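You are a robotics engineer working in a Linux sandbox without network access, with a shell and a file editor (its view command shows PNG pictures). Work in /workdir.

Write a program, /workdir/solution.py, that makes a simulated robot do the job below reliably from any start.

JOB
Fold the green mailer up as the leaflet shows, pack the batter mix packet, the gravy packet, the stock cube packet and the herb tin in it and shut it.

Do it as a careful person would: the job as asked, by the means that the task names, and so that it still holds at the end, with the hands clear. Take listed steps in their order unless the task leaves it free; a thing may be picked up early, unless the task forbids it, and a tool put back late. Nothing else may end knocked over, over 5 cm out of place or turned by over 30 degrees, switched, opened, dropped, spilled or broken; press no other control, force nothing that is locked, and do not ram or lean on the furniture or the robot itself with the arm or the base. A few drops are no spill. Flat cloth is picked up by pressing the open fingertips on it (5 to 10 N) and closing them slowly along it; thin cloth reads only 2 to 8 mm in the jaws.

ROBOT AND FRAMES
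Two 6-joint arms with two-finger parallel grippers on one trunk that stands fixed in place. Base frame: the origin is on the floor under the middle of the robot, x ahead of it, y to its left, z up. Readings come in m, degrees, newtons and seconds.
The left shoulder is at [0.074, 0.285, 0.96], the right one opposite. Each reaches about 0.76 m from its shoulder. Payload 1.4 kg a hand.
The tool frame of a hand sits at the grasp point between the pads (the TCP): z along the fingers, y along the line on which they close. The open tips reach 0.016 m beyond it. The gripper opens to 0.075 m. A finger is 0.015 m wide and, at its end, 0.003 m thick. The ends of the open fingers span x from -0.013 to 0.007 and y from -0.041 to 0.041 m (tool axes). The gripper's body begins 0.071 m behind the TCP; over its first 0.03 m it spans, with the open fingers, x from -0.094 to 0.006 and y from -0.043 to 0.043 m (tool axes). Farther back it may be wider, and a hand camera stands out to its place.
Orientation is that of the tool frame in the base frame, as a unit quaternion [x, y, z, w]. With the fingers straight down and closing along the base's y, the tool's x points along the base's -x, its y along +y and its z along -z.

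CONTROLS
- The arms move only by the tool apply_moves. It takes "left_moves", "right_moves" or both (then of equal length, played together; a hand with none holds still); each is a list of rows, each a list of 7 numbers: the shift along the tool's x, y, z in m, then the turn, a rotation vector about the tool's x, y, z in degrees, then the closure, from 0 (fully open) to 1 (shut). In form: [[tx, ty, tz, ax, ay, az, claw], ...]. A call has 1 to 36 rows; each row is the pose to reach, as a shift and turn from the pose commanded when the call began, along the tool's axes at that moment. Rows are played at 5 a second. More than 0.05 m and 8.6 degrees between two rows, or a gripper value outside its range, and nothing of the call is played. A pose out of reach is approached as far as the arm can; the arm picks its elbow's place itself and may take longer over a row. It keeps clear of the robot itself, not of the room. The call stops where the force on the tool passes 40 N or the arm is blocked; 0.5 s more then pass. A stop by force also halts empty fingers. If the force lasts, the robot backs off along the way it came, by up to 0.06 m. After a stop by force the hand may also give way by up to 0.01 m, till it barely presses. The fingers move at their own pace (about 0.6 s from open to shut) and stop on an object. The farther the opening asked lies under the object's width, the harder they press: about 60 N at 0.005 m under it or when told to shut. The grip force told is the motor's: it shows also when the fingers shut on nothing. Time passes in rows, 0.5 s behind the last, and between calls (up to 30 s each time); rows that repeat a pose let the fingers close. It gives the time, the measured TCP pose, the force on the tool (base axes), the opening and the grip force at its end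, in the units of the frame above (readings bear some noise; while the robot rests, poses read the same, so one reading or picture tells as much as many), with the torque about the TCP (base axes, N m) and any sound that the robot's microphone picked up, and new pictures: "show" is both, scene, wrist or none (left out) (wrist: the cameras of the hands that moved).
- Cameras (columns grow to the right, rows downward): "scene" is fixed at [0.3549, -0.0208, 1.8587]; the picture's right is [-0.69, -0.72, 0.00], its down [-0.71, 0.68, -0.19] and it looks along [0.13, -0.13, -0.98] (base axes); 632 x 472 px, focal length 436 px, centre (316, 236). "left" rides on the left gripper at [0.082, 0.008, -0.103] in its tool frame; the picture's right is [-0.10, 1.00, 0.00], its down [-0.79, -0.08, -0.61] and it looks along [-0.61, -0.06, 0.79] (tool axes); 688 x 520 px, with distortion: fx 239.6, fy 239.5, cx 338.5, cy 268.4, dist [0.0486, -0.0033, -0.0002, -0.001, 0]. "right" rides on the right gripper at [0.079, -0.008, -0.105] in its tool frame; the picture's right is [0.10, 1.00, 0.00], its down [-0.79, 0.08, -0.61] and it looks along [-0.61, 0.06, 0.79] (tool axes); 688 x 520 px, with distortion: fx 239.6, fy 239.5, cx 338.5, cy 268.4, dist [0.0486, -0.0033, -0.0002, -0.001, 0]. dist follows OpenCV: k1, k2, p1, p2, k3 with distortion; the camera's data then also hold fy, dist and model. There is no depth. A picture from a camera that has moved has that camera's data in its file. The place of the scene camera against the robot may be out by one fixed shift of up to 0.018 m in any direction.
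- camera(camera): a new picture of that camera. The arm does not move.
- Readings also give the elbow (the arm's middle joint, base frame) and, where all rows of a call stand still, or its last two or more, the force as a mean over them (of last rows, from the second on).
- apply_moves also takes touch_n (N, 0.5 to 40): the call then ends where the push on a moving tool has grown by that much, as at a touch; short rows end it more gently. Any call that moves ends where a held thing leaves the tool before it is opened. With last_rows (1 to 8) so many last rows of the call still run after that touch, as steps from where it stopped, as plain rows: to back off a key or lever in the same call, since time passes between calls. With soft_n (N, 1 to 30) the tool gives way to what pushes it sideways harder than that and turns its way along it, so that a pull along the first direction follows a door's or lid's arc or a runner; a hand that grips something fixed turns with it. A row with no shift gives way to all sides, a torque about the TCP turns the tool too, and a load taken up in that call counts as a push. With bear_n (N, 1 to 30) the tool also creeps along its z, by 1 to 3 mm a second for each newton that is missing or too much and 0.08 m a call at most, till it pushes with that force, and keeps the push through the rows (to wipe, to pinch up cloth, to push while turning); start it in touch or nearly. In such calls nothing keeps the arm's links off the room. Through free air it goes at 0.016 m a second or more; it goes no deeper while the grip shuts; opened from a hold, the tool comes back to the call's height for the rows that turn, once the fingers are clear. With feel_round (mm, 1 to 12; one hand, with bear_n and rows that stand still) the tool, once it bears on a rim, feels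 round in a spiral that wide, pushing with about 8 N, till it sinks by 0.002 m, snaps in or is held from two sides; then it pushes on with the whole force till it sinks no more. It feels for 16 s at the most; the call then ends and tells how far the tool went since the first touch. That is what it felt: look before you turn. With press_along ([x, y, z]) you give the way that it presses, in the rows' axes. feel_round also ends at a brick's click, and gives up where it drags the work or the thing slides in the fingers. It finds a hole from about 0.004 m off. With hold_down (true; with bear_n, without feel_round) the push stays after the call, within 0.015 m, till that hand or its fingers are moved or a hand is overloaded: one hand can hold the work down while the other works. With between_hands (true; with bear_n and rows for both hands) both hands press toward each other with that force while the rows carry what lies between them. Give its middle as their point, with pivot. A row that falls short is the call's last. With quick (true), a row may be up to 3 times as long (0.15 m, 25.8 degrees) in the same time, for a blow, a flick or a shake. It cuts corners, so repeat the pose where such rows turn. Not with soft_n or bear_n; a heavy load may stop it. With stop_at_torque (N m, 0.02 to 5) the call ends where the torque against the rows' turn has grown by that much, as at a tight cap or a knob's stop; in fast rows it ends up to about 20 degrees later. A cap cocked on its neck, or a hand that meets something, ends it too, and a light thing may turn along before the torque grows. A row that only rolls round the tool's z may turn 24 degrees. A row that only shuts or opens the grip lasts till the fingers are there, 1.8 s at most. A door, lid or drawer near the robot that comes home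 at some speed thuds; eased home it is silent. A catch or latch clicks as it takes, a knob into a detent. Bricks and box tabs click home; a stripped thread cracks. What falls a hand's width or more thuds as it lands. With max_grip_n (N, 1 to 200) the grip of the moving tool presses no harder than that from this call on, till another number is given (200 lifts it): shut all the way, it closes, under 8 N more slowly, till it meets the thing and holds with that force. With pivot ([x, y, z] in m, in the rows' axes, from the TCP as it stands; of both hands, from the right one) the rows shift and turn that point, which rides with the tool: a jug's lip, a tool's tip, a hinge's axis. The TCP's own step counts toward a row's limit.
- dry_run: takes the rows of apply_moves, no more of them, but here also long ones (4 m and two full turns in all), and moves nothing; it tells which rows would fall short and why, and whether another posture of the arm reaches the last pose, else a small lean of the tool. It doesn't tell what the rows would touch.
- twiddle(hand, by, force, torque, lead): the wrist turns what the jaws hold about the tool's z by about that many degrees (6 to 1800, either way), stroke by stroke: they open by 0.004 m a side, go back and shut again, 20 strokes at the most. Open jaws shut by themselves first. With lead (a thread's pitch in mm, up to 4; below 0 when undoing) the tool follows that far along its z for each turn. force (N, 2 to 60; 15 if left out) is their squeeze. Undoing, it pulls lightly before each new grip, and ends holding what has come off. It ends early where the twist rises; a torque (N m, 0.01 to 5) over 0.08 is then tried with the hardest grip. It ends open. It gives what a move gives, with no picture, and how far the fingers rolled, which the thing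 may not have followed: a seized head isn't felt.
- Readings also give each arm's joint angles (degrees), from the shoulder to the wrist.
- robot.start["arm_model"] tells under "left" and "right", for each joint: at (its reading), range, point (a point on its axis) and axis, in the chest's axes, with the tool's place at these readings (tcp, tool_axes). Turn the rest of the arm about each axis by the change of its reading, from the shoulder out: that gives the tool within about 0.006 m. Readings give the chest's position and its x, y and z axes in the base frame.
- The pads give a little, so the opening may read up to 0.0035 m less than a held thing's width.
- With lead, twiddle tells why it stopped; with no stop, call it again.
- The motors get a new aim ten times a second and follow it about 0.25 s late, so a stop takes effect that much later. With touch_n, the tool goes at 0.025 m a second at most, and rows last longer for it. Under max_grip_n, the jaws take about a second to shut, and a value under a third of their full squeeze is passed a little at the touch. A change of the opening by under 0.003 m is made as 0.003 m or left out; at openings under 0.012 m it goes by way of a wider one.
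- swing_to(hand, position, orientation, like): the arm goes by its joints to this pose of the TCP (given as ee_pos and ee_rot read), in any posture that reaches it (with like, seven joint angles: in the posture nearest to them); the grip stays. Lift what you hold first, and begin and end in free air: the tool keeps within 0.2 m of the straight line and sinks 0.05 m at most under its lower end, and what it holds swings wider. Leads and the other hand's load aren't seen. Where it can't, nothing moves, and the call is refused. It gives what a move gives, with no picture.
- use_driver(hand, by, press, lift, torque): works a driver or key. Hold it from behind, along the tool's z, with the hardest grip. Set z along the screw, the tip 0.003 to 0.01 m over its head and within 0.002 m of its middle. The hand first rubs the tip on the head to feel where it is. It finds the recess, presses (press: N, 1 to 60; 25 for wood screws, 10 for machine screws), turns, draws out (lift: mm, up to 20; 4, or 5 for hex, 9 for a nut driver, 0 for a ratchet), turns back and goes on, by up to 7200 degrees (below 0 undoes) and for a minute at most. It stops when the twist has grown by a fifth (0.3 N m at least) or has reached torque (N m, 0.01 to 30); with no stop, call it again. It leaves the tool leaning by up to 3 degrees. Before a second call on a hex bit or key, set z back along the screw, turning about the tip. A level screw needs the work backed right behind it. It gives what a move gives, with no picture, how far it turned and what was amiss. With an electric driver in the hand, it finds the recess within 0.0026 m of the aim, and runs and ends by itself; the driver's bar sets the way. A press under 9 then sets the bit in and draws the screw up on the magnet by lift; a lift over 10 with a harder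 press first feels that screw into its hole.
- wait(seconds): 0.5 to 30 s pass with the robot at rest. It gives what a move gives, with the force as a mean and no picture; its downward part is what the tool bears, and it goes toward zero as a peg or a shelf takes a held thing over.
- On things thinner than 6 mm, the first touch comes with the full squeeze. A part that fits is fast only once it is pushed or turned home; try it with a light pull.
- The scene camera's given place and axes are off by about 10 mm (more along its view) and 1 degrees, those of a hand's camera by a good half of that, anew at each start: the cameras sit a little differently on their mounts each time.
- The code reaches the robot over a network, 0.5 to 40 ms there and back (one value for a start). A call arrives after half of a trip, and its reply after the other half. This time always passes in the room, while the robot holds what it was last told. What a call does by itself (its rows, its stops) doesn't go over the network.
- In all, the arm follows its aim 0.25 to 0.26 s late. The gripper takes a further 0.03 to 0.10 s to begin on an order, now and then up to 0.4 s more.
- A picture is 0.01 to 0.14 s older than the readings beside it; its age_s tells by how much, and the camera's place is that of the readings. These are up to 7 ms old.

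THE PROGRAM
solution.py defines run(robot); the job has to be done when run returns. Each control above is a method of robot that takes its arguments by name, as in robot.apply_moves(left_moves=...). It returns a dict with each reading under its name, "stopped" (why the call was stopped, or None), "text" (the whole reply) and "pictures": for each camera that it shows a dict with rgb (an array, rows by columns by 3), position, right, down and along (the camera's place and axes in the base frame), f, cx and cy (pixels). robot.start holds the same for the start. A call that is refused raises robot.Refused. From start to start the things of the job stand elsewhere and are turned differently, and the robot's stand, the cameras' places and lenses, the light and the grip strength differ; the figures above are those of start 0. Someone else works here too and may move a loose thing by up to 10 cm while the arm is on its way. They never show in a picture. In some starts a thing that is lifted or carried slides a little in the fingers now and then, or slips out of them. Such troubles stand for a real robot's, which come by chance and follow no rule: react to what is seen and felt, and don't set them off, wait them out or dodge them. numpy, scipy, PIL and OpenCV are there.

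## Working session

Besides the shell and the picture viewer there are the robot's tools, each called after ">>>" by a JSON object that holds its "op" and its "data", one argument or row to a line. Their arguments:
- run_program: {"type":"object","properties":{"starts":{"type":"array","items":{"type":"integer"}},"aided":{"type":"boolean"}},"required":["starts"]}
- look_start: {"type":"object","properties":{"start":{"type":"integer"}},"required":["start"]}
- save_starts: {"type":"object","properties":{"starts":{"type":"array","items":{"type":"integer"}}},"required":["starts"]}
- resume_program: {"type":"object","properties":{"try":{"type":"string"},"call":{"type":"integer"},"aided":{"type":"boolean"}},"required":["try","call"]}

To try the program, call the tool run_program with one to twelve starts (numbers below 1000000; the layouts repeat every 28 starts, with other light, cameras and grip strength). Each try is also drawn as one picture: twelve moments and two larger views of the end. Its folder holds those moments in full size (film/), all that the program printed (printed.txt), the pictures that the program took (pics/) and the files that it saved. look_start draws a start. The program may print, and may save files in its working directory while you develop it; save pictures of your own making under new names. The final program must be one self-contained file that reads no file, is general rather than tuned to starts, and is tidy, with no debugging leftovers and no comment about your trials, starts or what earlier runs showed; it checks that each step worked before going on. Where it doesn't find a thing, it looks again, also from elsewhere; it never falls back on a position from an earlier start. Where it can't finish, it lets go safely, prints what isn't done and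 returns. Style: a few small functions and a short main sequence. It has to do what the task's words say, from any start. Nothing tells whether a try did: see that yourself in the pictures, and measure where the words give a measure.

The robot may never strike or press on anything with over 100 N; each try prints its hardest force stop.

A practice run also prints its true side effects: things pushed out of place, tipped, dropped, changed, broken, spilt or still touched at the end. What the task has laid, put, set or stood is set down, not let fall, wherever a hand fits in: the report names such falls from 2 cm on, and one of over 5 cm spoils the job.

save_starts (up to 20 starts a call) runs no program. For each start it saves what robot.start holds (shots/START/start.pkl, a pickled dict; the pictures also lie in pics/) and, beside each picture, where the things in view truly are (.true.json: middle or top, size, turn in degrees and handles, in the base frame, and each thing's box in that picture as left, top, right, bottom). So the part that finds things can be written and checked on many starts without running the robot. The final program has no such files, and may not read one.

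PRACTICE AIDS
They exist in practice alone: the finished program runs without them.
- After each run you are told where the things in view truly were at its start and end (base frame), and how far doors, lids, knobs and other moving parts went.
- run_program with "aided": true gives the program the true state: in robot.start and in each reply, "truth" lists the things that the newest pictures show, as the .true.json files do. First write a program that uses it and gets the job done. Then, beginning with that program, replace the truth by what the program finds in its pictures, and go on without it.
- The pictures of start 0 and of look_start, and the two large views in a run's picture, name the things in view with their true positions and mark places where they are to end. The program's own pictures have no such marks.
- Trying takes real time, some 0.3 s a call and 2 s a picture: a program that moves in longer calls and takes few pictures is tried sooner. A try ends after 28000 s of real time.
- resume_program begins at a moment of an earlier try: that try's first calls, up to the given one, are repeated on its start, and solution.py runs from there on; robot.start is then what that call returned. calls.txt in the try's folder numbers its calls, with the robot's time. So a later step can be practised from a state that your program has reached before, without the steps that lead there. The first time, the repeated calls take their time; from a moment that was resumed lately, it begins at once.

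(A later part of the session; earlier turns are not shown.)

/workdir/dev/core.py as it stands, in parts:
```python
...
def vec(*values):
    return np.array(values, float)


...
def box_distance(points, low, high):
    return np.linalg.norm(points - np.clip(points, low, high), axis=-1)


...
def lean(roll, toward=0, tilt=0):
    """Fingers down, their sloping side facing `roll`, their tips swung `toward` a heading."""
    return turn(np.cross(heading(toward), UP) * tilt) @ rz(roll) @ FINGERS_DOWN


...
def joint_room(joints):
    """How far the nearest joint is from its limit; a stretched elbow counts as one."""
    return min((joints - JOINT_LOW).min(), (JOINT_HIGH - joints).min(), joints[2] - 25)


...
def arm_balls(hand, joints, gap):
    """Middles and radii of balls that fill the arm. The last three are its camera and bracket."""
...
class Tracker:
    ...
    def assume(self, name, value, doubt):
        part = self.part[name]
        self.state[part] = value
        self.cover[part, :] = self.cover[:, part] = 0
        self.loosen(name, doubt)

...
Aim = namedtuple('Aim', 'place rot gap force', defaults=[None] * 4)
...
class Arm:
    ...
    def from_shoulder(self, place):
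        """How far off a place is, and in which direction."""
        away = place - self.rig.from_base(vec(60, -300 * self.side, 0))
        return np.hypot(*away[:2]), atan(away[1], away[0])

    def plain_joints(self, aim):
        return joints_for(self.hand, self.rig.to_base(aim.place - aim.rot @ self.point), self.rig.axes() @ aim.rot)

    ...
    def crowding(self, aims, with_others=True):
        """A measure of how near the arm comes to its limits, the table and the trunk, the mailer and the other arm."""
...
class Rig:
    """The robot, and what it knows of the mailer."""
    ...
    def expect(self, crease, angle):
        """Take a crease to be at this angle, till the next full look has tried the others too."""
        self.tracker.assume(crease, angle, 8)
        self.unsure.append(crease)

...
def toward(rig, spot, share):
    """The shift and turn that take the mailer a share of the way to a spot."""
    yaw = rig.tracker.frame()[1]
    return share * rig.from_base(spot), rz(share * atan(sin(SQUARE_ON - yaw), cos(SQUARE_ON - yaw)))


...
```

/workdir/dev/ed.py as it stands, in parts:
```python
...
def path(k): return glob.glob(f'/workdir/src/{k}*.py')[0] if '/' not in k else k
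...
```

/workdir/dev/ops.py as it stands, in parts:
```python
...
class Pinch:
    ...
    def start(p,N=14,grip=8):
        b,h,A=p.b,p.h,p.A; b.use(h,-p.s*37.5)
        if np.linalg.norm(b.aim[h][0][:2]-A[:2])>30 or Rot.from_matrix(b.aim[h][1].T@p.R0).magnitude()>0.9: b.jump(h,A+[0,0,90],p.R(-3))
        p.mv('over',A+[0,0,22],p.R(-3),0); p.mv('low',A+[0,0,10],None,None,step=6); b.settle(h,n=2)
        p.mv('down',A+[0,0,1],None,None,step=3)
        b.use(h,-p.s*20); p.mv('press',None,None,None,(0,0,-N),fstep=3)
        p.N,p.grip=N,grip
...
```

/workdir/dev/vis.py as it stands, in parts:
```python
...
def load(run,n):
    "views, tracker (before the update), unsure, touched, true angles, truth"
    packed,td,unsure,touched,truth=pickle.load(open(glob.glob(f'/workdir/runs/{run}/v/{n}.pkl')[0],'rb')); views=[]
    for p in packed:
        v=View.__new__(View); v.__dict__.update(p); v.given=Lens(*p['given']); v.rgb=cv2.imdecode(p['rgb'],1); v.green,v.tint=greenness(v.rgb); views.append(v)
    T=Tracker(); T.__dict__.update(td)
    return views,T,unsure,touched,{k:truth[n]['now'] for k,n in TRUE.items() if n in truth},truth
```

```bash
cd /workdir; cat src/f_pack.py src/g_main.py; cat dev/mk.sh; cat dev/wrap.py; cat dev/ed.py; cat dev/st.py
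```

```text
# ---------------------------------------------------------------- finding the things to pack

Item = namedtuple('Item', 'name size pinkness warmth slot')
ITEMS = (
    Item('gravy packet', (75, 42, 21), (0.1, 0.38), (0.04, 9), (42, 33)),
    Item('stock cube packet', (70, 34, 19), (0.33, 9), (0.1, 9), (-44, 35)),
    Item('batter mix packet', (85, 48, 22), (-9, -0.12), (0.14, 9), (-37, -22)),
    Item('herb tin', (58, 40, 20), (-0.02, 9), (-9, -0.33), (50, -24)),
)
CELL = 1.5
Top = namedtuple('Top', 'place rot size', defaults=[np.eye(3), None])


def likeness(view, lens, item, plane, reach):
    """A map of a plane: 1 where the picture has the item's colour, and -1 where it hasn't."""
    cells = np.dstack(np.meshgrid(*(np.arange(-half, half + 0.1, CELL) for half in reach)))
    pixels = np.float32(view.pixels(lens, plane.place + cells @ plane.rot.T[:2]))
    unlettered = cv2.morphologyEx(cv2.remap(view.rgb, pixels, None, cv2.INTER_LINEAR), cv2.MORPH_OPEN,
                                  cv2.getStructuringElement(cv2.MORPH_ELLIPSE, (7, 7)))
    red, green, blue = cv2.split(np.log(unlettered + np.float32(15 + 0.23 * np.percentile(unlettered, 85))))
    margins = [np.minimum(tint - low, high - tint) for tint, (low, high) in
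               ((red - 2 * green + blue, item.pinkness), (red - blue, item.warmth))]
    return np.clip(np.minimum(*margins) / 0.04, -1, 1)


def stencil(size, yaw, eye):
    """Plus on an item's top and minus round it, leaving out where the eye sees its sides and their mirror image."""
    top = vec((1, 1), (-1, 1), (-1, -1), (1, -1)) * size[:2] / 2 @ rz(-yaw)[:2, :2]
    mirrored = top + np.clip((eye[:2] - top) * 2 * size[2] / (eye[2] + 2 * size[2]), -45, 45)
    on_top, outline = np.zeros((2, 141, 141), np.float32)
    for picture, corners in ((on_top, top), (outline, np.r_[top, mirrored])):
        cv2.fillConvexPoly(picture, cv2.convexHull(np.int32((corners / CELL + 70) * 16)), 1, shift=4)
    ring = cv2.dilate(outline, np.ones((11, 11))) - outline
    return (on_top / on_top.sum() - ring / ring.sum()) / 2


def fit_top(view, lens, item, top, reach):
    """Move and turn an item's top, within reach, to where it suits the picture best. Gives its score too."""
    for reach, yaws in ((reach, range(-90, 90, 10)), ((24, 24), range(-14, 15))):
        evidence, fits = likeness(view, lens, item, top, vec(*reach) + 70 * CELL), []
        for yaw in yaws:
            weights = stencil(top.size, yaw, (lens.eye - top.place) @ top.rot)
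            _, score, _, cell = cv2.minMaxLoc(cv2.matchTemplate(evidence, weights, cv2.TM_CCORR))
            fits.append((score, yaw, cell))
        score, yaw, cell = max(fits)
        top = Top(top.place + top.rot[:, :2] @ (vec(*cell) * CELL - reach), top.rot @ rz(yaw), top.size)
    return score, top


def find(rig, view, item, near, reach):
    """The top of an item that lies flat or stands on its long edge, if the picture shows it near a place."""
    length, width, height = item.size
    (flat, lying), (on_edge, standing) = (
        fit_top(view, rig.lens(view), item, Top(vec(*near.place[:2], size[2] + 3), near.rot, size), reach)
        for size in (item.size, (length, height, width)))
    return standing if on_edge > max(flat + 0.17, 0.68) and flat < 0.7 else lying if flat > 0.55 else None


LOOKOUTS = (((400, -130, 170), (60, 20, 15)), ((420, -280, 190), (0, 0, 0)), ((520, -200, 190), (20, 10, 35)),
            ((330, 0, 190), (50, 50, 15)), ((330, -420, 190), (-30, -30, 0)))


def search(rig, item, first=0):
    """Look for an item all over the table, from one place after another."""
    for place, leaning in LOOKOUTS[first:] + LOOKOUTS[:first]:
        rig.right.travel(rig.local(Aim(vec(*place), lean(*leaning), FULL_GAP)))
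        for camera in ('right', 'scene'):
            top = find(rig, rig.view(camera), item, rig.local(Top(vec(500, -60, 0))), (300, 480))
            if top:
                return top
    raise Unfinished(f"the {item.name} isn't to be seen")


# ---------------------------------------------------------------- packing

EASY_REACH = 535


def astride_item(arm, place, rolls, crosswise, gap):
    """The jaws at a place, as near upright as the arm's reach and the room allow; None if it is out of reach."""
    def cost(option):
        tilt, cross, aim = option
        by_mailer = (arm.crowding([aim]) - arm.crowding([aim], False)) * (gap > 0)
        return abs(tilt - 12) + 3 * abs(cross) + (by_mailer + arm.crowding([shifted(aim, 60 * UP)], False)) / 10

    def in_reach(option):
        return all(joint_room(arm.plain_joints(shifted(option[2], height * UP))) > 4 for height in (0, 60))

    options = [(tilt, cross, Aim(place, turn(heading(roll) * cross) @ lean(roll, roll, tilt), gap))
               for roll in rolls for cross in crosswise for tilt in range(-12, 37, 4)]
    return min(filter(in_reach, options), key=cost, default=[None])[-1]


def hooking(arm, top):
    """The shut fingers laid over an item's far edge."""
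    yaw, (_, bearing) = atan(top.rot[1, 0], top.rot[0, 0]), arm.from_shoulder(top.place)
    quarters = round((bearing - yaw) / 90)
    away = np.clip(yaw + 90 * quarters, bearing - 15, bearing + 15)
    return Aim(top.place + heading(away) * (top.size[quarters % 2] / 2 + 11) - 5 * UP, lean(away + 85, away, 55), 0)


def taking(arm, top):
    """The open jaws astride an item or, if it is too far off for that, the shut ones behind it."""
    yaw = atan(top.rot[1, 0], top.rot[0, 0])
    place = vec(*top.place[:2], max(top.size[2] - 26, 4))
    return astride_item(arm, place, (yaw, yaw + 180), (-14, -8, -4, 0, 4, 8), max(top.size[1], 34) + 17) or hooking(arm, top)


def close_in(rig, item, top):
    """Go over an item till the hand's camera shows it right below. Gives its top and the aim that takes it."""
    for _ in range(4):
        aim = taking(rig.right, top)
        rig.right.travel(shifted(aim, 25 * UP - (60 if is_inside(top) else 40) * aim.rot[:, 2]))
        last, top = top, find(rig, rig.view('right'), item, top, (150, 150))
        if not top:
            break
        if np.linalg.norm(top.place - last.place) < 10 and abs(turn_between(last.rot, top.rot)[2]) < 8:
            return top, Aim(aim.place + top.place - last.place, top.rot @ last.rot.T @ aim.rot, aim.gap)
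    raise Stopped(f"the {item.name} isn't where it was seen")


def lower(arm, aim):
    """Go down along the fingers till they touch, or what they hold does. Gives their height."""
    arm.move(shifted(aim, 10 * UP - 28 * aim.rot[:, 2]), step=15, track=2, hold=3)
    arm.move(aim, Aim(force=-UP), step=6, track=2, most=1)
    return arm.felt_place()[2]


def draw_nearer(arm, aim):
    way = min(arm.from_shoulder(aim.place)[0] - EASY_REACH, 90) * unit(aim.rot[:, 2] * [-1, -1, 0])
    lower(arm, aim)
    arm.move(Aim(force=-2.5 * UP), Aim(aim.place + way), step=8, track=3, most=2)
    arm.withdraw()


def pick_up(arm, item, top, aim):
    """Take an item by its sides. If the jaws stay too wide, they hold the tray's rim too, and go again above that."""
    height = lower(arm, aim)
    arm.move(Aim(vec(*aim.place[:2], height + 2), force=NO_FORCE), keep=True)
    arm.grip(0, 12)
    if arm.opening() > top.size[1] + 2:
        arm.grip(aim.gap, rows=3)
        arm.move(Aim(vec(*aim.place[:2], min(height + 11, top.size[2] - 2))), track=2, hold=3)
        arm.grip(0)
    if not item.size[2] - 5 < arm.opening() < item.size[1] + 3:
        raise Stopped(f'the jaws missed the {item.name}')
    arm.rig.set_in[item] = False
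    arm.move(shifted(arm.aim(), -95 * aim.rot[:, 2] if is_inside(top) else 55 * UP), step=15)


def set_down(arm, aim):
    """Lower what the jaws hold, and let go if it rests on something low. Tells whether it was set down."""
    if lower(arm, aim) > 48 or arm.opening() < 10:
        return False
    arm.withdraw(arm.opening() + 10, -100 * aim.rot[:, 2])
    return True


def carry_in(arm, item):
    """Carry an item to its slot and set it down, the hand leaning away from the lid."""
    slot = vec(*item.slot, CARD + 1)
    aim = astride_item(arm, slot, [180], [-14 * (slot[1] > 0)], 0) or Aim(slot, lean(180, 150, 30), 0)
    for goal in (Aim(vec(min(arm.aim().place[0], 190), -10, 110), aim.rot, 0), shifted(aim, 10 * UP - 100 * aim.rot[:, 2])):
        arm.travel(goal)
        if arm.opening() < 10:
            return False
    return set_down(arm, aim)


def packing_spot(rig, aim):
    """The place nearest the right arm at which the mailer leaves that arm room for an aim."""
    middles, radii = map(np.concatenate, zip(*(arm_balls('right', rig.right.plain_joints(shifted(aim, rise * UP)), aim.gap)
                                               for rise in (0, 60))))
    return max((vec(rig.spot[0], y, TABLE) for y in range(65, 210, 20)),
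               key=lambda spot: min(32, *Shape(rig.tracker.angles(), spot, SQUARE_ON).distance(middles) - radii))


def look_inside(rig):
    rig.right.travel(Aim(vec(10, -10, 115), lean(180, 175, 14), FULL_GAP))
    return rig.glance('right')


def is_inside(top):
    return all(abs(top.place[:2]) < (100, 66))


def reach_for(rig, item, effort):
    """Find an item, bring it and the mailer within reach, and go over it."""
    top = item in rig.set_in and find(rig, look_inside(rig), item, Top(UP), (75, 51))
    if top and is_inside(top):
        return close_in(rig, item, top)
    for _ in range(4):
        top = search(rig, item, effort)
        spot = packing_spot(rig, taking(rig.right, top))
        if not lies_at(rig, spot) or not rig.set_in:
            bring_to(rig, spot)
            look_inside(rig)
            top = search(rig, item, effort)
        top, aim = close_in(rig, item, top)
        if aim.gap:
            return top, aim
        draw_nearer(rig.right, aim)
    raise Stopped(f'the {item.name} is out of reach')


def pack_item(rig, item, effort):
    """Take an item to its slot. If it can't be set down there, put it back."""
    arm, (top, aim) = rig.right, reach_for(rig, item, effort)
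    pick_up(arm, item, top, aim)
    try:
        rig.set_in[item] = carry_in(arm, item)
    finally:
        if arm.gap == 0 and arm.opening() > 10:
            arm.move(Aim(vec(*arm.aim().place[:2], 115), force=NO_FORCE))
            arm.travel(Aim(vec(*aim.place[:2], 115), aim.rot, 0))
            set_down(arm, aim._replace(gap=0))
    if not rig.set_in[item]:
        raise Stopped(f"the {item.name} didn't get to its place")


def is_packed(rig, item):
    """Whether an item was set down in the mailer, and lies clear of where the wings and the tuck flap come down."""
    if not rig.set_in.get(item):
        return False
    view = look_inside(rig)
    top = find(rig, view, item, Top(UP), (75, 51))
    if top:
        half = abs(top.rot) @ top.size / 2
        return abs(top.place[0]) + half[0] < 91 and -58 < top.place[1] - half[1] < 50
    inside = likeness(view, rig.lens(view), item, Top(24 * UP), (96, 63))
    return np.sum(inside > 0) * CELL ** 2 > 0.35 * item.size[0] * item.size[1]


def pack(rig):
    """Pack first what is easy to reach, and at the end see that none has been pushed aside."""
    def remoteness(item):
        aim = taking(rig.right, search(rig, item))
        return 0 if aim.gap else rig.right.from_shoulder(aim.place)[0]

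    for item in [*sorted(ITEMS, key=remoteness), *ITEMS]:
        until(rig, lambda: is_packed(rig, item), pack_item, item)
    rig.right.stand_back()


# ---------------------------------------------------------------- the job

STEPS = (
    ('find the mailer', survey),
    ('lay it within reach', lambda rig: repeat(rig, lambda: lies_at(rig, rig.spot), slide_blank, tries=5)),
    ('fold the front wall', lambda rig: until(rig, lambda: rig.angle('front') > 84, raise_front)),
    ('fold the back wall', lambda rig: until(rig, lambda: rig.angle('back') > 82, raise_back)),
    ('fold the ears in', lambda rig: fold_on_both_sides(rig, EARS)),
    ('fold the side walls', fold_side_walls),
    ('pack the packets and the tin', pack),
    ("fold the lid's wings", lambda rig: fold_on_both_sides(rig, ['wing'])),
    ('fold the tuck flap and shut the lid', shut_lid),
)


def run(robot):
    rig = Rig(robot)
    for number, (_, step) in enumerate(STEPS):
        try:
            step(rig)
        except (Unfinished, Stopped, robot.Refused) as trouble:
            print(f'Gave up ({trouble}). Not done:', '; '.join(name for name, _ in STEPS[number:]))
            let_go(rig)
            return
    print('The mailer is folded, packed and shut.')
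# usage: bash dev/mk.sh ["python lines"]  -> development solution.py
cd /workdir; cat src/[a-z]_*.py > dev/core.py; cat dev/core.py dev/wrap.py > solution.py; echo "$1" >> solution.py
"""appended to the core for development runs: logging, saved views, checkpoints"""
import sys,os,pickle,traceback,time
sys.path.insert(0,'/workdir/dev')
from col import gap as _armgap
_TRUE={'front':'front wall','back':'back wall','lid':'lid','tuck':'tuck flap'}; _AB={'front':'F','back':'B','lid':'Lid','tuck':'Tk'}
for _h in SIDE:
    for _n,_a,_t in(('front ear','Fe','front ear'),('back ear','Be','back ear'),('wing','W','lid wing'),('outer','O','outer wall'),('top','T','wall top'),('inner','I','inner wall')):
        _TRUE[f'{_h} {_n}']=f'{_h} {_t}'; _AB[f'{_h} {_n}']=_h[0].upper()+_a
class _D: n=0; truth={}; shown={}; now={}; m=None; dep=0; t0=time.time(); where={}
def _log(*a):
    with open('log.txt','a') as f: print(*a,file=f)
def _f(v): return ' '.join(str(int(round(x))) for x in v)
def _tag():
    fr=sys._getframe(2); names=[]
    while fr:
        n=fr.f_code.co_name
        if not n.startswith(('_','<')) and n not in('move','until','run','grip'): names.append(n)
        if n=='run': break
        fr=fr.f_back
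    return '<'.join(names[:2] if names and names[0] in('withdraw','press_on','travel','approach') else names[:1])
class _Robot:
    def __init__(s,r): s.r=r; s.start=r.start; s.Refused=r.Refused; s.see(r.start)
    def see(s,r):
        _D.now={t['name'].replace('green mailer ',''):t for t in r.get('truth',[])}; _D.truth.update(_D.now)
    def __getattr__(s,k):
        def call(**kw):
            r=getattr(s.r,k)(**kw); _D.n+=1; s.see(r)
            for a,b in r.items():
                if 'out of reach' in a or 'leant' in a or a=='heard' or (a=='stopped' and b): _log(f'   !#{_D.n}',a[:40],str(b)[:110])
            if r.get('stopped') and 'blocked' in r['stopped']: open('blocked.txt','a').write(r['text']+'\n')
            if 'left_ee_pos' in r:
                g=_armgap(read_joints(r,'left'),read_joints(r,'right'),1-r['left_finger_gap']/.075,1-r['right_finger_gap']/.075)
                if g<.008: _log(f'   !#{_D.n} GAP',round(g*1000))
            return r
        return call
def _changes():
    t=''; m=_D.now.get('green mailer')
    if m:
        v=vec(m['centre'][0]*1000,m['centre'][1]*1000,m['yaw'])
        if _D.m is None: _D.m=v
        d=v-_D.m
        if abs(d).max()>1.9 or m['tilt']>2: t+=f" M+({_f(rz(-v[2])@vec(d[0],d[1],0)+d[2]*UP)} t{m['tilt']})"; _D.m=v
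    for k,n in _TRUE.items():
        if n in _D.now and abs(_D.now[n]['now']-_D.shown.get(k,0))>1.9: _D.shown[k]=_D.now[n]['now']; t+=f" {_AB[k]}={_D.shown[k]:.0f}"
    for n,x in _D.now.items():
        if 'packet' in n or 'tin' in n or 'tray' in n:
            v=vec(*(1000*vec(*x['centre'])-TABLE*UP),x.get('yaw',0),x.get('tilt',0))
            if abs(v-_D.where.setdefault(n,v)).max()>3: _D.where[n]=v; t+=f' {n[:5]}({_f(v)})'
    return t
def _state(arm):
    a,b=arm.aim(),arm.aim_at(arm.reading())
    return f"{arm.hand[0]}({_f(b.place)}) e({_f(b.place-a.place)}) F({_f(vec(*arm.rig.reply[arm.hand+'_contact_force'])@arm.rig.axes())}) g{arm.opening():.0f}"
_move,_grip,_update,_until,_near,_play=Rig.move,Arm.grip,Tracker.update,repeat,nearest_joints,Rig.play
def _m(s,paths,**k):
    _D.miss=0; _D.tag=_tag()
    try: _move(s,paths,**k)
    finally:
        c=_changes()
        if c or _D.miss or not _D.tag.startswith(('travel','withdraw')) or any(np.linalg.norm(a.felt_place()-a.aim().place)>14 for a in paths):
            _log(f'#{_D.n} {_D.tag}',' '.join(_state(a) for a in paths)+c,f'IK!{_D.miss:.0f}' if _D.miss else '')
def _p(s,orders,grip=None):
    _play(s,orders,grip)
    if any(v in getattr(_D,'tag','') for v in VERBOSE): _log(f'     #{_D.n}',' '.join(_state(a) for a in s.arms.values() if a in orders[0] or a.is_pressing())+_changes())
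def _g(s,*a,**k):
    _D.tag=''; _grip(s,*a,**k)
    if not _tag().startswith('withdraw'): _log(f'#{_D.n} grip',_state(s)+_changes())
def _nj(hand,place,rot,point,errors):
    q=_near(hand,place,rot,point,errors); e=np.linalg.norm(turn_between(posture(hand,q+errors(q)).rot,rot))
    if e>1: _D.miss=max(getattr(_D,'miss',0),e)
    return q
def _u(T,views,unsure,touched):
    os.makedirs('v',exist_ok=True); t0=time.process_time()
    pack=lambda v:{**{k:(tuple(x) if k=='given' else x) for k,x in v.__dict__.items() if k not in('green','tint','rgb')},'rgb':cv2.imencode('.png',v.rgb)[1]}
    pickle.dump(([pack(v) for v in views],{k:x for k,x in T.__dict__.items()},list(unsure),touched,_D.truth),open(f'v/{_D.n}.pkl','wb'))
    res=[]; st=Tracker.settle
    def spy(*a): res.append(st(*a)); return res[-1]
    tip=lambda v:(lambda P:rz(-T.frame()[1])@(P.tcp+P.rot@FINGERTIP-T.frame()[0]))(posture(v.camera,v.joints[v.camera]+T.joint_errors(v.camera,v.joints[v.camera])))
    a=tip(views[-1]) if views[-1].camera!='scene' else 0
    Tracker.settle=spy
    try: ok=_update(T,views,unsure,touched)
    finally: Tracker.settle=st
    t=f"#{_D.n} LOOK {''.join(v.camera[0] for v in views)} {' '.join(f'{x:.2f}' for x in res)}"
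    if len(views)==1 and views[0].camera!='scene': t+=f' d({_f(tip(views[0])-a)})'
    else: t+=f" at({_f(T['place'])})"
    m=_D.truth.get('green mailer')
    if m: t+=f" err({_f(T['place']-vec(m['centre'][0]*1000,m['centre'][1]*1000,m['yaw']))})"
    for k,n in _TRUE.items():
        tr=_D.truth.get(n,{}).get('now')
        if k in unsure or (tr is not None and abs(T[k][0]-tr)>7 and len(views)>1 and _AB[k][1:] not in('T','I')): t+=f" {_AB[k]}~{T[k][0]:.0f}"+(f"/{tr:.0f}" if tr is not None else '')
    _log(t+_changes()); return ok
def _save(rig,name):
    os.makedirs('st',exist_ok=True)
    arms={h:{k:(tuple(x) if k in('told','post') else x) for k,x in a.__dict__.items() if k!='rig'} for h,a in rig.arms.items()}
    own={k:x for k,x in rig.__dict__.items() if k not in('robot','arms','left','right','tracker')}; own['set_in']={tuple(k):x for k,x in rig.set_in.items()}; own['reply']={k:x for k,x in rig.reply.items() if k!='pictures'}
    pickle.dump((own,arms,rig.tracker.__dict__,_D.step,_D.n,_D.truth),open(f'st/{_D.n}.pkl','wb'))
    _log(f'== #{_D.n} {name} t={rig.reply["clock"]:.0f} real={time.time()-_D.t0:.0f}')
class _Halt(BaseException): pass
def repeat(rig,done,action,*args,**k):
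    def _act(*a):
        name=' '.join([action.__name__]+[x if isinstance(x,str) else x.hand if isinstance(x,Arm) else x.name[:5] for x in args if isinstance(x,(str,Arm,Item))]+[str(a[-1])])
        _save(rig,name)
        if STOP and re.search(STOP,name): raise _Halt
        action(*a)
    _act.__name__=action.__name__; return _until(rig,done,_act,*args,**k)
Rig.move,Arm.grip,Tracker.update,nearest_joints,Rig.play=_m,_g,_u,_nj,_p
def _load(rig,path):
    own,arms,T,first,_D.n,_D.truth=pickle.load(open(path,'rb')); rig.__dict__.update(own); rig.tracker.__dict__.update(T)
    for h,a in arms.items(): rig.arms[h].__dict__.update(a); rig.arms[h].told=Aim(*a['told']); rig.arms[h].post=Aim(*rig.arms[h].post)
    _D.shown={k:_D.truth[n]['now'] for k,n in _TRUE.items() if n in _D.truth}; return first
def run(robot):
    rig=Rig(_Robot(robot)); first=_load(rig,RESUME) if RESUME else 0
    try:
        for _D.step in range(first,len(STEPS)):
            if _D.step in SKIP: continue
            if _D.step>first: _save(rig,'STEP '+STEPS[_D.step][0])
            STEPS[_D.step][1](rig)
        _save(rig,'END')
    except _Halt: pass
    except Exception as e: _log('EXC',repr(e),[(x.name,x.lineno) for x in traceback.extract_tb(e.__traceback__) if not x.name.startswith(('_','until'))][-4:])
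    print(open('log.txt').read().strip().split('\n')[-1][:200])
_find,_fit,_packed=find,fit_top,is_packed
def is_packed(rig,item):
    r=_packed(rig,item); x,m=_D.truth.get(item.name),_D.truth.get('green mailer'); t=f'PACK #{_D.n} {item.name[:5]} {r}'
    if x and m: t+=f" true({_f(rz(-m['yaw'])@(vec(*x['centre'])-m['centre'])*1000)} y{(x['yaw']-m['yaw']+90)%180-90:.0f} t{x['tilt']})"
    if item in rig.set_in: _log(t)
    return r
def fit_top(*a): r=_fit(*a); _D.sc.append(r[0]); return r
def find(rig,view,item,plane,reach):
    _D.sc=[]; top=_find(rig,view,item,plane,reach)
    t=f'#{_D.n} FIND {view.camera[0]} {item.name[:5]} '+'/'.join(f'{x:.2f}' for x in _D.sc); x=_D.truth.get(item.name)
    if top:
        yaw=atan(top.rot[1,0],top.rot[0,0]); t+=f' at({_f(top.place)} {yaw:.0f})'
        if x: t+=f" err({_f(rig.to_base(top.place)[:2]-1000*vec(*x['centre'][:2]))} {(yaw+rig.tracker.frame()[1]-x['yaw']+90)%180-90:.0f})"
    os.makedirs('f',exist_ok=True); cv2.imwrite(f'f/{_D.n}_{item.name[:4]}.png',view.rgb[...,::-1])
    pickle.dump(({k:(tuple(x) if k=='given' else x) for k,x in view.__dict__.items() if k not in('green','tint','rgb')},tuple(rig.lens(view)),tuple(plane),reach),open(f'f/{_D.n}_{item.name[:4]}.pkl','wb'))
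    _log(t); return top
RESUME=STOP=None; VERBOSE=(); SKIP=()
def mark(*names):
    "checkpoints before these functions"
    for n in names:
        def _w(*a,_f0=globals()[n],_n=n):
            _save(a[0] if isinstance(a[0],Rig) else a[0].rig,'before '+_n)
            if STOP and re.search(STOP,'before '+_n): raise _Halt
            return _f0(*a)
        globals()[n]=_w
def snap(rig,name,cams=('scene','left','right')):
    "pictures for the developer alone"
    t={}
    for c in cams:
        im=rig.robot.camera(camera=c)['pictures'][c]['rgb']; t.update(_D.now); cv2.imwrite(f'snap_{name}_{c}.png',(im if c=='scene' else im[::-1,::-1])[...,::-1])
    _log('SNAP',name,' '.join(f"{_AB[k]}={t[n]['now']}" for k,n in _TRUE.items() if n in t))
def peek(rig,*names):
    "true angles for the developer alone"
    t={}
    for c in('scene','left','right'):
        if all(_TRUE[k] in t for k in names): break
        rig.robot.camera(camera=c); t.update(_D.now)
    _log('      PEEK',' '.join(f"{_AB[k]}={t[_TRUE[k]]['now']}" for k in names if _TRUE[k] in t))
"""tiny edit helper: from ed import *; R('e_fold','old','new')"""
import glob
def path(k): return glob.glob(f'/workdir/src/{k}*.py')[0] if '/' not in k else k
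def R(k,*pairs):
    p=path(k); s=open(p).read()
    for a,b in zip(pairs[::2],pairs[1::2]):
        if s.count(a)!=1: print('!! count',s.count(a),repr(a[:70]))
        s=s.replace(a,b)
    open(p,'w').write(s)
def D(k,start,end,new):
    "replace from start up to (not including) end"
    p=path(k); s=open(p).read(); a=s.index(start); b=s.index(end,a+1) if end else len(s); open(p,'w').write(s[:a]+new+s[b:])
"""load a checkpoint offline: from st import *; rig=at('101_start9',427)"""
import sys,os,pickle,importlib.util,numpy as np
sp=importlib.util.spec_from_file_location('sol','/workdir/solution.py'); S=importlib.util.module_from_spec(sp); sp.loader.exec_module(S)
np.set_printoptions(precision=1,suppress=True,linewidth=150)
def at(run,n):
    p=f'/workdir/runs/{run}/st/{n}.pkl'
    class R: start=pickle.load(open(p,'rb'))[0]['reply']
    rig=S.Rig(R); S._load(rig,p); return rig
```

```bash
cd /workdir; cat dev/mock2.py; ls -t dev | head -12; cat dev/brief.sh dev/seg.sh
```

```text
"""offline kinematic check of the dev solution.py: python3 dev/mock2.py START"""
import sys,os,pickle,importlib.util,numpy as np
from scipy.spatial.transform import Rotation as Rot
sp=importlib.util.spec_from_file_location('sol','/workdir/solution.py'); S=importlib.util.module_from_spec(sp); sp.loader.exec_module(S)
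class Mock:
    class Refused(Exception): pass
    def __init__(s,st):
        s.start=pickle.load(open(f'/workdir/shots/{st}/start.pkl','rb'))
        if S.RESUME: s.start.update(pickle.load(open(S.RESUME,'rb'))[0]['reply']); s.start.pop('truth',0); s.start.pop('heard',0)
        s.P={h:S.read_pose(s.start,h) for h in S.SIDE}; s.c={h:0 for h in s.P}; s.t=0; s.n=0; s.pics=0
    def reply(s):
        r=dict(s.start); r['clock']=s.t; r['text']=''
        for h,(p,R) in s.P.items(): r[h+'_ee_pos']=list(p/1000); r[h+'_ee_rot']=list(Rot.from_matrix(R).as_quat()); r[h+'_finger_gap']=0.075*(1-s.c[h])
        return r
    def apply_moves(s,**kw):
        s.n+=1
        for h in s.P:
            rows=kw.get(h+'_moves')
            if rows is None: continue
            assert 1<=len(rows)<=36; p0,R0=s.P[h]; n=len(rows); worst=99
            for row in rows:
                p,R=p0+R0@np.array(row[:3])*1000,R0@S.turn(row[3:6])
                if np.linalg.norm(p-s.P[h][0])>50 or np.linalg.norm(S.turn_between(R,s.P[h][1]))>8.6: S._log('ROW TOO LONG',h)
                assert 0<=row[6]<=1; s.P[h]=(p,R); s.c[h]=row[6]
                m,r=S.arm_balls(h,S.joints_for(h,p,R),75*(1-row[6])); worst=min(worst,(S.box_distance(m,*S.TRUNK)-r)[6:].min())
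            if worst<5: S._log('   !TRUNK',h,round(worst))
        s.t+=0.5+0.2*n; return s.reply()
    def wait(s,seconds): s.n+=1; s.t+=seconds; return s.reply()
def look(rig):
    m.pics+=3; rig.touched,rig.unsure=False,[]; rig.clicks.update(left=2,right=2); return [S.View('scene',m.start['pictures']['scene'],m.start)]
def glance(rig,h): m.pics+=1
S.Rig.look,S.Rig.glance=look,glance
tr=S.Arm.move
def move(arm,*aims,**k):
    if k.get('step')==40:
        c=max(arm.crowding([a]) for a in aims)
        if c>500: S._log('   !CROWD',arm.hand,round(c),'ends',round(arm.crowding([arm.aim()])),round(arm.crowding(aims[-1:])),S._f(arm.aim().place),'->',S._f(aims[-1].place))
    tr(arm,*aims,**k)
S.Arm.move=move
os.makedirs('/tmp/mock',exist_ok=True); os.chdir('/tmp/mock')
if os.path.exists('log.txt'): os.remove('log.txt')
m=Mock(int(sys.argv[1])); S.run(m); print('mock done',m.n,'calls',m.pics,'pictures',round(m.t),'s')
core.py
wrap.py
inbox.py
vis.py
cmplook.py
evalook.py
seg.sh
lid.txt
areas.py
brief.sh
pk.txt
loctest.py
# usage: brief.sh RUN -> one line of checkpoints for each start, and the warnings
for d in /workdir/runs/$1_start*; do echo "--- $(basename $d)"; grep -E "^==|^EXC|   !#" $d/log.txt | grep -v STEP | sed -E 's/ t=[0-9]+ real=[0-9]+//; s/^== //; s/ 0$//; s/^ +//; s/out of reach, approached as fa?r?/OOR/; s/ right/ R/; s/ left/ L/' | cut -c1-${2:-70} | tr '\n' '|'; echo; done
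# usage: seg.sh RUN_startS FROM TO [exclude regex]
awk -v a=$2 -v b=$3 '{if(match($0,/#[0-9]+/)){n=substr($0,RSTART+1,RLENGTH-1)+0}} n>=a&&n<=b' /workdir/runs/$1/log.txt | grep -vE "${4:-^$}" | sed -E 's/ real=[0-9]+//; s/ err\([^)]*\)//; s/ \(the readings.*//; s/; the commanded.*//' | if [ -z "$ITEMS" ]; then sed -E 's/ (batte|gravy|stock|herb )\([^)]*\)//g'; else cat; fi | cut -c1-170
```

```bash
cd /workdir; python3 - <<'E'
import json,glob
for s in range(28):
    f=glob.glob(f'shots/{s}/**/*scene*.true.json',recursive=True)[0]
    d=json.load(open(f)); d=d if isinstance(d,list) else d.get('things',d)
    m=[t for t in d if t['name']=='green mailer'][0]; tr=[t for t in d if 'tray' in t['name']]
    print(s,[round(1000*x) for x in m['centre'][:2]],m['yaw'],'tray',[([round(1000*x) for x in t['centre'][:2]],t['yaw']) for t in tr])
print(tr[0])
E
```

```text
0 [436, 118] -87.0 tray []
1 [416, 127] -109.0 tray []
2 [401, 178] -127.0 tray []
3 [414, 246] -85.0 tray []
4 [298, 75] -42.0 tray []
5 [449, 132] -125.0 tray [([453, -263], -21.0)]
6 [395, 168] -118.0 tray [([363, -265], 39.0)]
7 [451, 272] -142.0 tray []
8 [302, 130] -79.0 tray []
9 [304, 133] -74.0 tray [([327, -219], 98.0)]
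10 [368, 188] -89.0 tray []
11 [302, 125] -92.0 tray []
12 [460, 295] -121.0 tray []
13 [454, 107] -37.0 tray []
14 [293, 234] -116.0 tray []
15 [352, 235] -93.0 tray [([339, -238], 51.0)]
16 [331, 180] -143.0 tray []
17 [301, 131] -76.0 tray []
18 [372, 208] -85.0 tray []
19 [291, 134] -63.0 tray [([371, -243], 87.0)]
20 [340, 195] -93.0 tray [([236, -229], -5.0)]
21 [414, 92] -101.0 tray [([469, -331], -36.0)]
22 [424, 200] -27.0 tray []
23 [483, 165] -150.0 tray []
24 [407, 207] -109.0 tray []
25 [461, 276] -84.0 tray []
26 [388, 104] -56.0 tray [([441, -314], -76.0)]
27 [372, 143] -79.0 tray [([287, -286], -20.0)]
{'name': 'small steel tray', 'centre': [0.287, -0.286, 0.746], 'size': [0.15, 0.3, 0.012], 'yaw': -20.0, 'tilt': 0, 'foot_top_z': [0.74, 0.752], 'box': [338, 116, 460, 222]}
```

```bash
cd /workdir/dev; cat > slidechk.py <<'E'
from st import *
import json,glob,pickle
def layout(s):
    f=glob.glob(f'/workdir/shots/{s}/**/*scene*.true.json',recursive=True)[0]
    d=json.load(open(f)); d=d if isinstance(d,list) else d.get('things',d)
    m=[t for t in d if t['name']=='green mailer'][0]
    class R: start=pickle.load(open(f'/workdir/shots/{s}/start.pkl','rb'))
    rig=S.Rig(R); rig.tracker.assume('place',[m['centre'][0]*1000,m['centre'][1]*1000,m['yaw']],S.vec(1,1,1)); rig.spot=S.BEST_SPOT
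    return rig
if __name__=='__main__':
  for s in range(28):
    rig=layout(s); out=[]
    for pair in S.NOTCHES:
        row=[]
        for arm,notch in zip(rig.arms.values(),pair):
            cs=[]
            for tw in (-35,0,35,70):
                aims=[]
                for share in (0,.5,1):
                    shift,rot=S.toward(rig,rig.spot,share); place=shift+rot@S.vec(*notch+15*np.sign(notch),50)
                    d,b=arm.from_shoulder(place)
                    aims.append(S.Aim(place,S.lean(b+arm.side*np.interp(d,[380,480],[tw,0]),b,np.interp(d,[420,620],[0,42])),0))
                cs.append(round(arm.crowding(aims,False)))
            row.append(cs)
        out.append(row)
    best=min(out,key=lambda r:r[0][2]+r[1][2])
    print(s,best[0][2],best[1][2], out if best[0][2]+best[1][2]>150 else '')
E
python3 slidechk.py
```

```text
0 6 6 
1 7 6 
2 6 7 
3 6 6 
4 10 6 
5 6 7 
6 6 7 
7 7 7 
8 6 6 
9 6 6 
10 6 6 
11 1148 7 [[[6, 6, 6, 6], [1250, 742, 1549, 2687]], [[753, 1228, 1148, 410], [7, 7, 7, 7]], [[12, 12, 12, 12], [1250, 742, 1549, 2687]], [[753, 1228, 1148, 410], [412, 412, 412, 412]]]
12 6 9 
13 6 7 
14 14 7 
15 6 6 
16 6 407 [[[6, 6, 6, 6], [2641, 3607, 4041, 4091]], [[6, 6, 6, 6], [631, 380, 464, 2031]], [[16, 16, 16, 16], [2641, 3607, 4041, 4091]], [[6, 6, 6, 6], [407, 407, 407, 407]]]
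17 6 6 
18 6 6 
19 10 6 
20 6 58 
21 6 6 
22 7 9 
23 7 7 
24 6 6 
25 7 7 
26 6 6 
27 6 6 
```

```bash
cd /workdir/dev; cat > /tmp/t.py <<'E'
import sys; sys.path.insert(0,'/workdir/dev')
from slidechk import *
def cost(rig,f):
    out=[]
    for pair in S.NOTCHES:
        row=[]
        for arm,notch in zip(rig.arms.values(),pair):
            aims=[]
            for share in (0,.5,1):
                shift,rot=S.toward(rig,rig.spot,share); place=shift+rot@S.vec(*notch+15*np.sign(notch),50)
                aims.append(S.Aim(place,f(arm,place),0))
            row.append(round(arm.crowding(aims,False)))
        out.append(row)
    return min((sum(r),i) for i,r in enumerate(out))
rigs={s:layout(s) for s in range(28)}
for tw in (0,15,25,35):
  for t0 in (0,10,18,25):
    def f(arm,place):
        d,b=arm.from_shoulder(place)
        return S.lean(b+arm.side*np.interp(d,[380,480],[tw,0]),b,np.interp(d,[290,360,420,620],[-t0,0,0,42]))
    r={s:cost(rig,f) for s,rig in rigs.items()}
    print(tw,t0,{s:c for s,c in r.items() if c[0]>80})
E
python3 /tmp/t.py
```

```text
0 0 {8: (197, 0), 11: (748, 0), 16: (386, 1), 20: (138, 0)}
0 10 {11: (150, 1), 16: (264, 1)}
0 18 {16: (186, 1)}
0 25 {16: (132, 1)}
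15 0 {11: (1000, 0), 16: (143, 1)}
15 10 {11: (171, 1), 16: (104, 1)}
15 18 {16: (82, 1)}
15 25 {}
25 0 {11: (1201, 0), 16: (217, 1)}
25 10 {11: (190, 1), 16: (171, 1)}
25 18 {16: (141, 1)}
25 25 {16: (117, 1)}
35 0 {11: (1155, 1), 16: (413, 3)}
35 10 {11: (218, 1), 16: (412, 1)}
35 18 {16: (367, 1)}
35 25 {16: (331, 1)}
```

```bash
cd /workdir/dev; python3 - <<'E'
from ed import *
R('e','''    """Shut fingers at a place: their camera turned off the trunk near the shoulder, and leaning out farther from it."""
    distance, bearing = arm.from_shoulder(place)
    roll = bearing + arm.side * np.interp(distance, [380, 480], [35, 0])
    return Aim(place, lean(roll, bearing, np.interp(distance, [420, 620], [0, 42])), 0)''',
'''    """Shut fingers at a place, leaning clear of the trunk near the shoulder, and out for more reach far from it."""
    distance, bearing = arm.from_shoulder(place)
    roll = bearing + arm.side * np.interp(distance, [380, 480], [15, 0])
    return Aim(place, lean(roll, bearing, np.interp(distance, [290, 360, 420, 620], [-20, 0, 0, 42])), 0)''',
"rig.expect('back', 25)","rig.expect('back', 35)")
E
cd ..; bash dev/mk.sh "STOP=r'fold_flaps|slide_blank 3|lift_front_edge 2|raise_back 2'"; python3 dev/mock2.py 11; grep -E '!|EXC|==' /tmp/mock/log.txt | cut -c1-150
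```

```text
== #175 fold_flaps right 0 t=283 real=3
mock done 175 calls 40 pictures 283 s
== #6 STEP lay it within reach t=23 real=1
== #6 slide_blank 0 t=23 real=1
   !TRUNK left 0
   !TRUNK left -13
   !TRUNK left -13
   !TRUNK left -27
   !TRUNK left -18
   !TRUNK left 3
== #24 STEP fold the front wall t=51 real=1
== #24 raise_front 0 t=51 real=1
== #24 lift_front_edge 0 t=51 real=1
== #24 lift_lid 0 t=51 real=1
== #24 pinch_up_wing 0 t=51 real=1
   !TRUNK left 5
   !TRUNK left 2
== #120 STEP fold the back wall t=212 real=2
== #120 raise_back 0 t=212 real=2
== #175 STEP fold the ears in t=283 real=3
== #175 fold_flaps right 0 t=283 real=3
```

```bash
cd /workdir/dev; cat > /tmp/t.py <<'E'
import sys; sys.path.insert(0,'/workdir/dev')
from slidechk import *
def aims(rig,f,arm,notch,h):
    for share in (0,.5,1):
        shift,rot=S.toward(rig,rig.spot,share); place=shift+rot@S.vec(*notch+15*np.sign(notch),h)
        yield S.Aim(place,f(arm,place),0)
def room(arm,aim):
    q=arm.plain_joints(aim); m,r=S.arm_balls(arm.hand,q,0); return (S.box_distance(m,*S.TRUNK)-r)[3:].min(),S.joint_room(q)
def cost(rig,f,H):
    out=[]
    for i,pair in enumerate(S.NOTCHES):
        c=sum(arm.crowding(list(aims(rig,f,arm,notch,H)),False) for arm,notch in zip(rig.arms.values(),pair))
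        r=np.min([room(arm,a) for arm,notch in zip(rig.arms.values(),pair) for h in (0,80) for a in aims(rig,f,arm,notch,h)],axis=0)
        out.append((c,i,*map(round,r)))
    return min(out)[1:]
rigs={s:layout(s) for s in range(28)}
for H in (50,25,10):
 for tw,t0 in ((0,20),(15,20),(15,28),(25,20)):
    def f(arm,place):
        d,b=arm.from_shoulder(place)
        return S.lean(b+arm.side*np.interp(d,[380,480],[tw,0]),b,np.interp(d,[290,360,420,620],[-t0,0,0,42]))
    r={s:cost(rig,f,H) for s,rig in rigs.items()}
    print(H,tw,t0,{s:c for s,c in r.items() if c[1]<15 or c[2]<4})
E
python3 /tmp/t.py; grep -B1 -A1 TRUNK /tmp/mock/log.txt | cut -c1-150
```

```text
50 0 20 {4: (0, -21, 20), 11: (1, -13, 24), 16: (1, -5, 24)}
50 15 20 {4: (0, -12, 20), 11: (1, -12, 24)}
50 15 28 {11: (1, 9, 16)}
50 25 20 {4: (0, -4, 20), 11: (1, -9, 24), 16: (1, 14, 24)}
25 0 20 {0: (3, 35, -83), 1: (3, 35, -56), 2: (3, 35, -56), 3: (3, 32, -137), 5: (2, 27, -73), 6: (3, 35, -56), 7: (3, 35, -56), 10: (3, 34, -56), 11: (3, -13, -56), 12: (3, 35, -56), 13: (1, 24, -48), 14: (3, 35, -56), 15: (3, 32, -56), 16: (3, 35, -56), 18: (3, 32, -82), 20: (3, 31, -56), 21: (3, 35, -56), 23: (2, 25, -86), 24: (3, 35, -56), 26: (3, -18, -127), 27: (3, 16, -69)}
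25 15 20 {0: (3, 35, -83), 1: (3, 35, -56), 2: (3, 35, -56), 3: (3, 32, -137), 5: (2, 45, -73), 6: (3, 35, -56), 7: (3, 35, -56), 10: (3, 34, -56), 11: (0, 12, 19), 12: (3, 35, -56), 13: (1, 30, -48), 14: (3, 35, -56), 15: (3, 32, -56), 16: (3, 35, -56), 18: (3, 31, -82), 20: (3, 25, -56), 21: (3, 35, -56), 23: (2, 28, -86), 24: (3, 35, -56), 26: (3, -4, -127), 27: (3, 18, -69)}
25 15 28 {0: (3, 35, -83), 1: (3, 35, -56), 2: (3, 35, -56), 3: (3, 32, -137), 5: (2, 45, -73), 6: (3, 35, -56), 7: (3, 35, -56), 10: (3, 34, -56), 11: (3, 9, -56), 12: (3, 35, -56), 13: (1, 35, -48), 14: (3, 35, -56), 15: (3, 32, -56), 16: (3, 35, -56), 18: (3, 32, -82), 20: (3, 34, -56), 21: (3, 35, -56), 22: (1, 20, -103), 23: (2, 28, -86), 24: (3, 35, -56), 26: (3, 14, -127), 27: (3, 34, -69)}
25 25 20 {0: (3, 35, -83), 1: (3, 35, -56), 2: (3, 35, -56), 3: (3, 32, -137), 5: (2, 45, -73), 6: (3, 35, -56), 7: (3, 35, -56), 10: (3, 34, -56), 11: (0, 9, 20), 12: (3, 35, -56), 13: (1, 35, -48), 14: (3, 35, -56), 15: (3, 32, -56), 16: (3, 35, -56), 18: (3, 30, -82), 20: (3, 24, -56), 21: (3, 35, -56), 22: (1, 5, -103), 23: (2, 28, -86), 24: (3, 35, -56), 26: (3, 7, -127), 27: (3, 22, -69)}
10 0 20 {0: (3, 35, -83), 1: (3, 35, -56), 2: (3, 35, -56), 3: (3, 32, -137), 5: (2, 27, -73), 6: (3, 35, -56), 7: (3, 35, -56), 8: (3, -27, -56), 9: (3, -27, -56), 10: (3, 34, -56), 11: (3, -13, -56), 12: (3, 35, -56), 13: (1, 24, -48), 14: (3, 35, -56), 15: (3, 32, -56), 16: (3, 35, -56), 17: (3, -27, -56), 18: (3, 32, -82), 20: (3, 31, -56), 21: (3, 35, -56), 23: (2, 25, -86), 24: (3, 35, -56), 26: (3, -18, -127), 27: (3, 16, -69)}
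10 15 20 {0: (3, 35, -83), 1: (3, 35, -56), 2: (3, 35, -56), 3: (3, 32, -137), 5: (2, 45, -73), 6: (3, 35, -56), 7: (3, 35, -56), 8: (3, -28, -56), 10: (3, 34, -56), 11: (3, -12, -56), 12: (3, 35, -56), 13: (1, 30, -48), 14: (3, 35, -56), 15: (3, 32, -56), 16: (3, 35, -56), 18: (3, 31, -82), 20: (3, 25, -56), 21: (3, 35, -56), 22: (1, 0, -103), 23: (2, 28, -86), 24: (3, 35, -56), 26: (3, -4, -127), 27: (3, 18, -69)}
10 15 28 {0: (3, 35, -83), 1: (3, 35, -56), 2: (3, 35, -56), 3: (3, 32, -137), 5: (2, 45, -73), 6: (3, 35, -56), 7: (3, 35, -56), 8: (3, -25, -56), 9: (3, -25, -56), 10: (3, 34, -56), 11: (3, 9, -56), 12: (3, 35, -56), 13: (1, 35, -48), 14: (3, 35, -56), 15: (3, 32, -56), 16: (3, 35, -56), 17: (3, -25, -56), 18: (3, 32, -82), 19: (3, -26, -58), 20: (3, 34, -56), 21: (3, 35, -56), 22: (1, 20, -103), 23: (2, 28, -86), 24: (3, 35, -56), 26: (3, 14, -127), 27: (3, 34, -69)}
10 25 20 {0: (3, 35, -83), 1: (3, 35, -56), 2: (3, 35, -56), 3: (3, 32, -137), 5: (2, 45, -73), 6: (3, 35, -56), 7: (3, 35, -56), 8: (3, -28, -56), 10: (3, 34, -56), 11: (3, -9, -56), 12: (3, 35, -56), 13: (1, 35, -48), 14: (3, 35, -56), 15: (3, 32, -56), 16: (3, 35, -56), 18: (3, 30, -82), 20: (3, 24, -56), 21: (3, 35, -56), 22: (1, 5, -103), 23: (2, 28, -86), 24: (3, 35, -56), 26: (3, 7, -127), 27: (3, 22, -69)}
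== #6 slide_blank 0 t=23 real=1
   !TRUNK left 0
   !TRUNK left -13
   !TRUNK left -13
#11 touch_down l(-185 -84 16) e(0 -1 0) F(0 0 0) g0 r(185 83 15) e(0 0 -1) F(1 1 0) g0 
   !TRUNK left -27
#12 touch_down l(-187 -68 -10) e(-2 15 -10) F(0 0 0) g0 r(188 78 -15) e(3 -5 -15) F(1 1 0) g0 
   !TRUNK left -18
#13 lead l(-167 -47 -26) e(4 22 -12) F(0 0 0) g0 r(169 53 -38) e(-2 -16 -18) F(1 1 0) g0 
   !TRUNK left 3
#14 lead l(-183 -40 -23) e(1 15 -9) F(0 0 0) g0 r(155 68 -35) e(-2 -15 -15) F(1 1 0) g0 
--
#72 withdraw<lift_front_edge r(77 119 95) e(-3 4 17) F(1 1 0) g0 
   !TRUNK left 5
   !TRUNK left 2
#76 lift_front_edge l(-30 -112 3) e(0 -1 -1) F(0 0 0) g75 
```

```bash
cd /workdir/dev; python3 - <<'E'
from ed import *
R('e','[-20, 0, 0, 42]','[-28, 0, 0, 42]')
E
cd ..; bash dev/mk.sh "STOP=r'fold_flaps|slide_blank 3|lift_front_edge 2|raise_back 2'"
```

```text
(no output)
```

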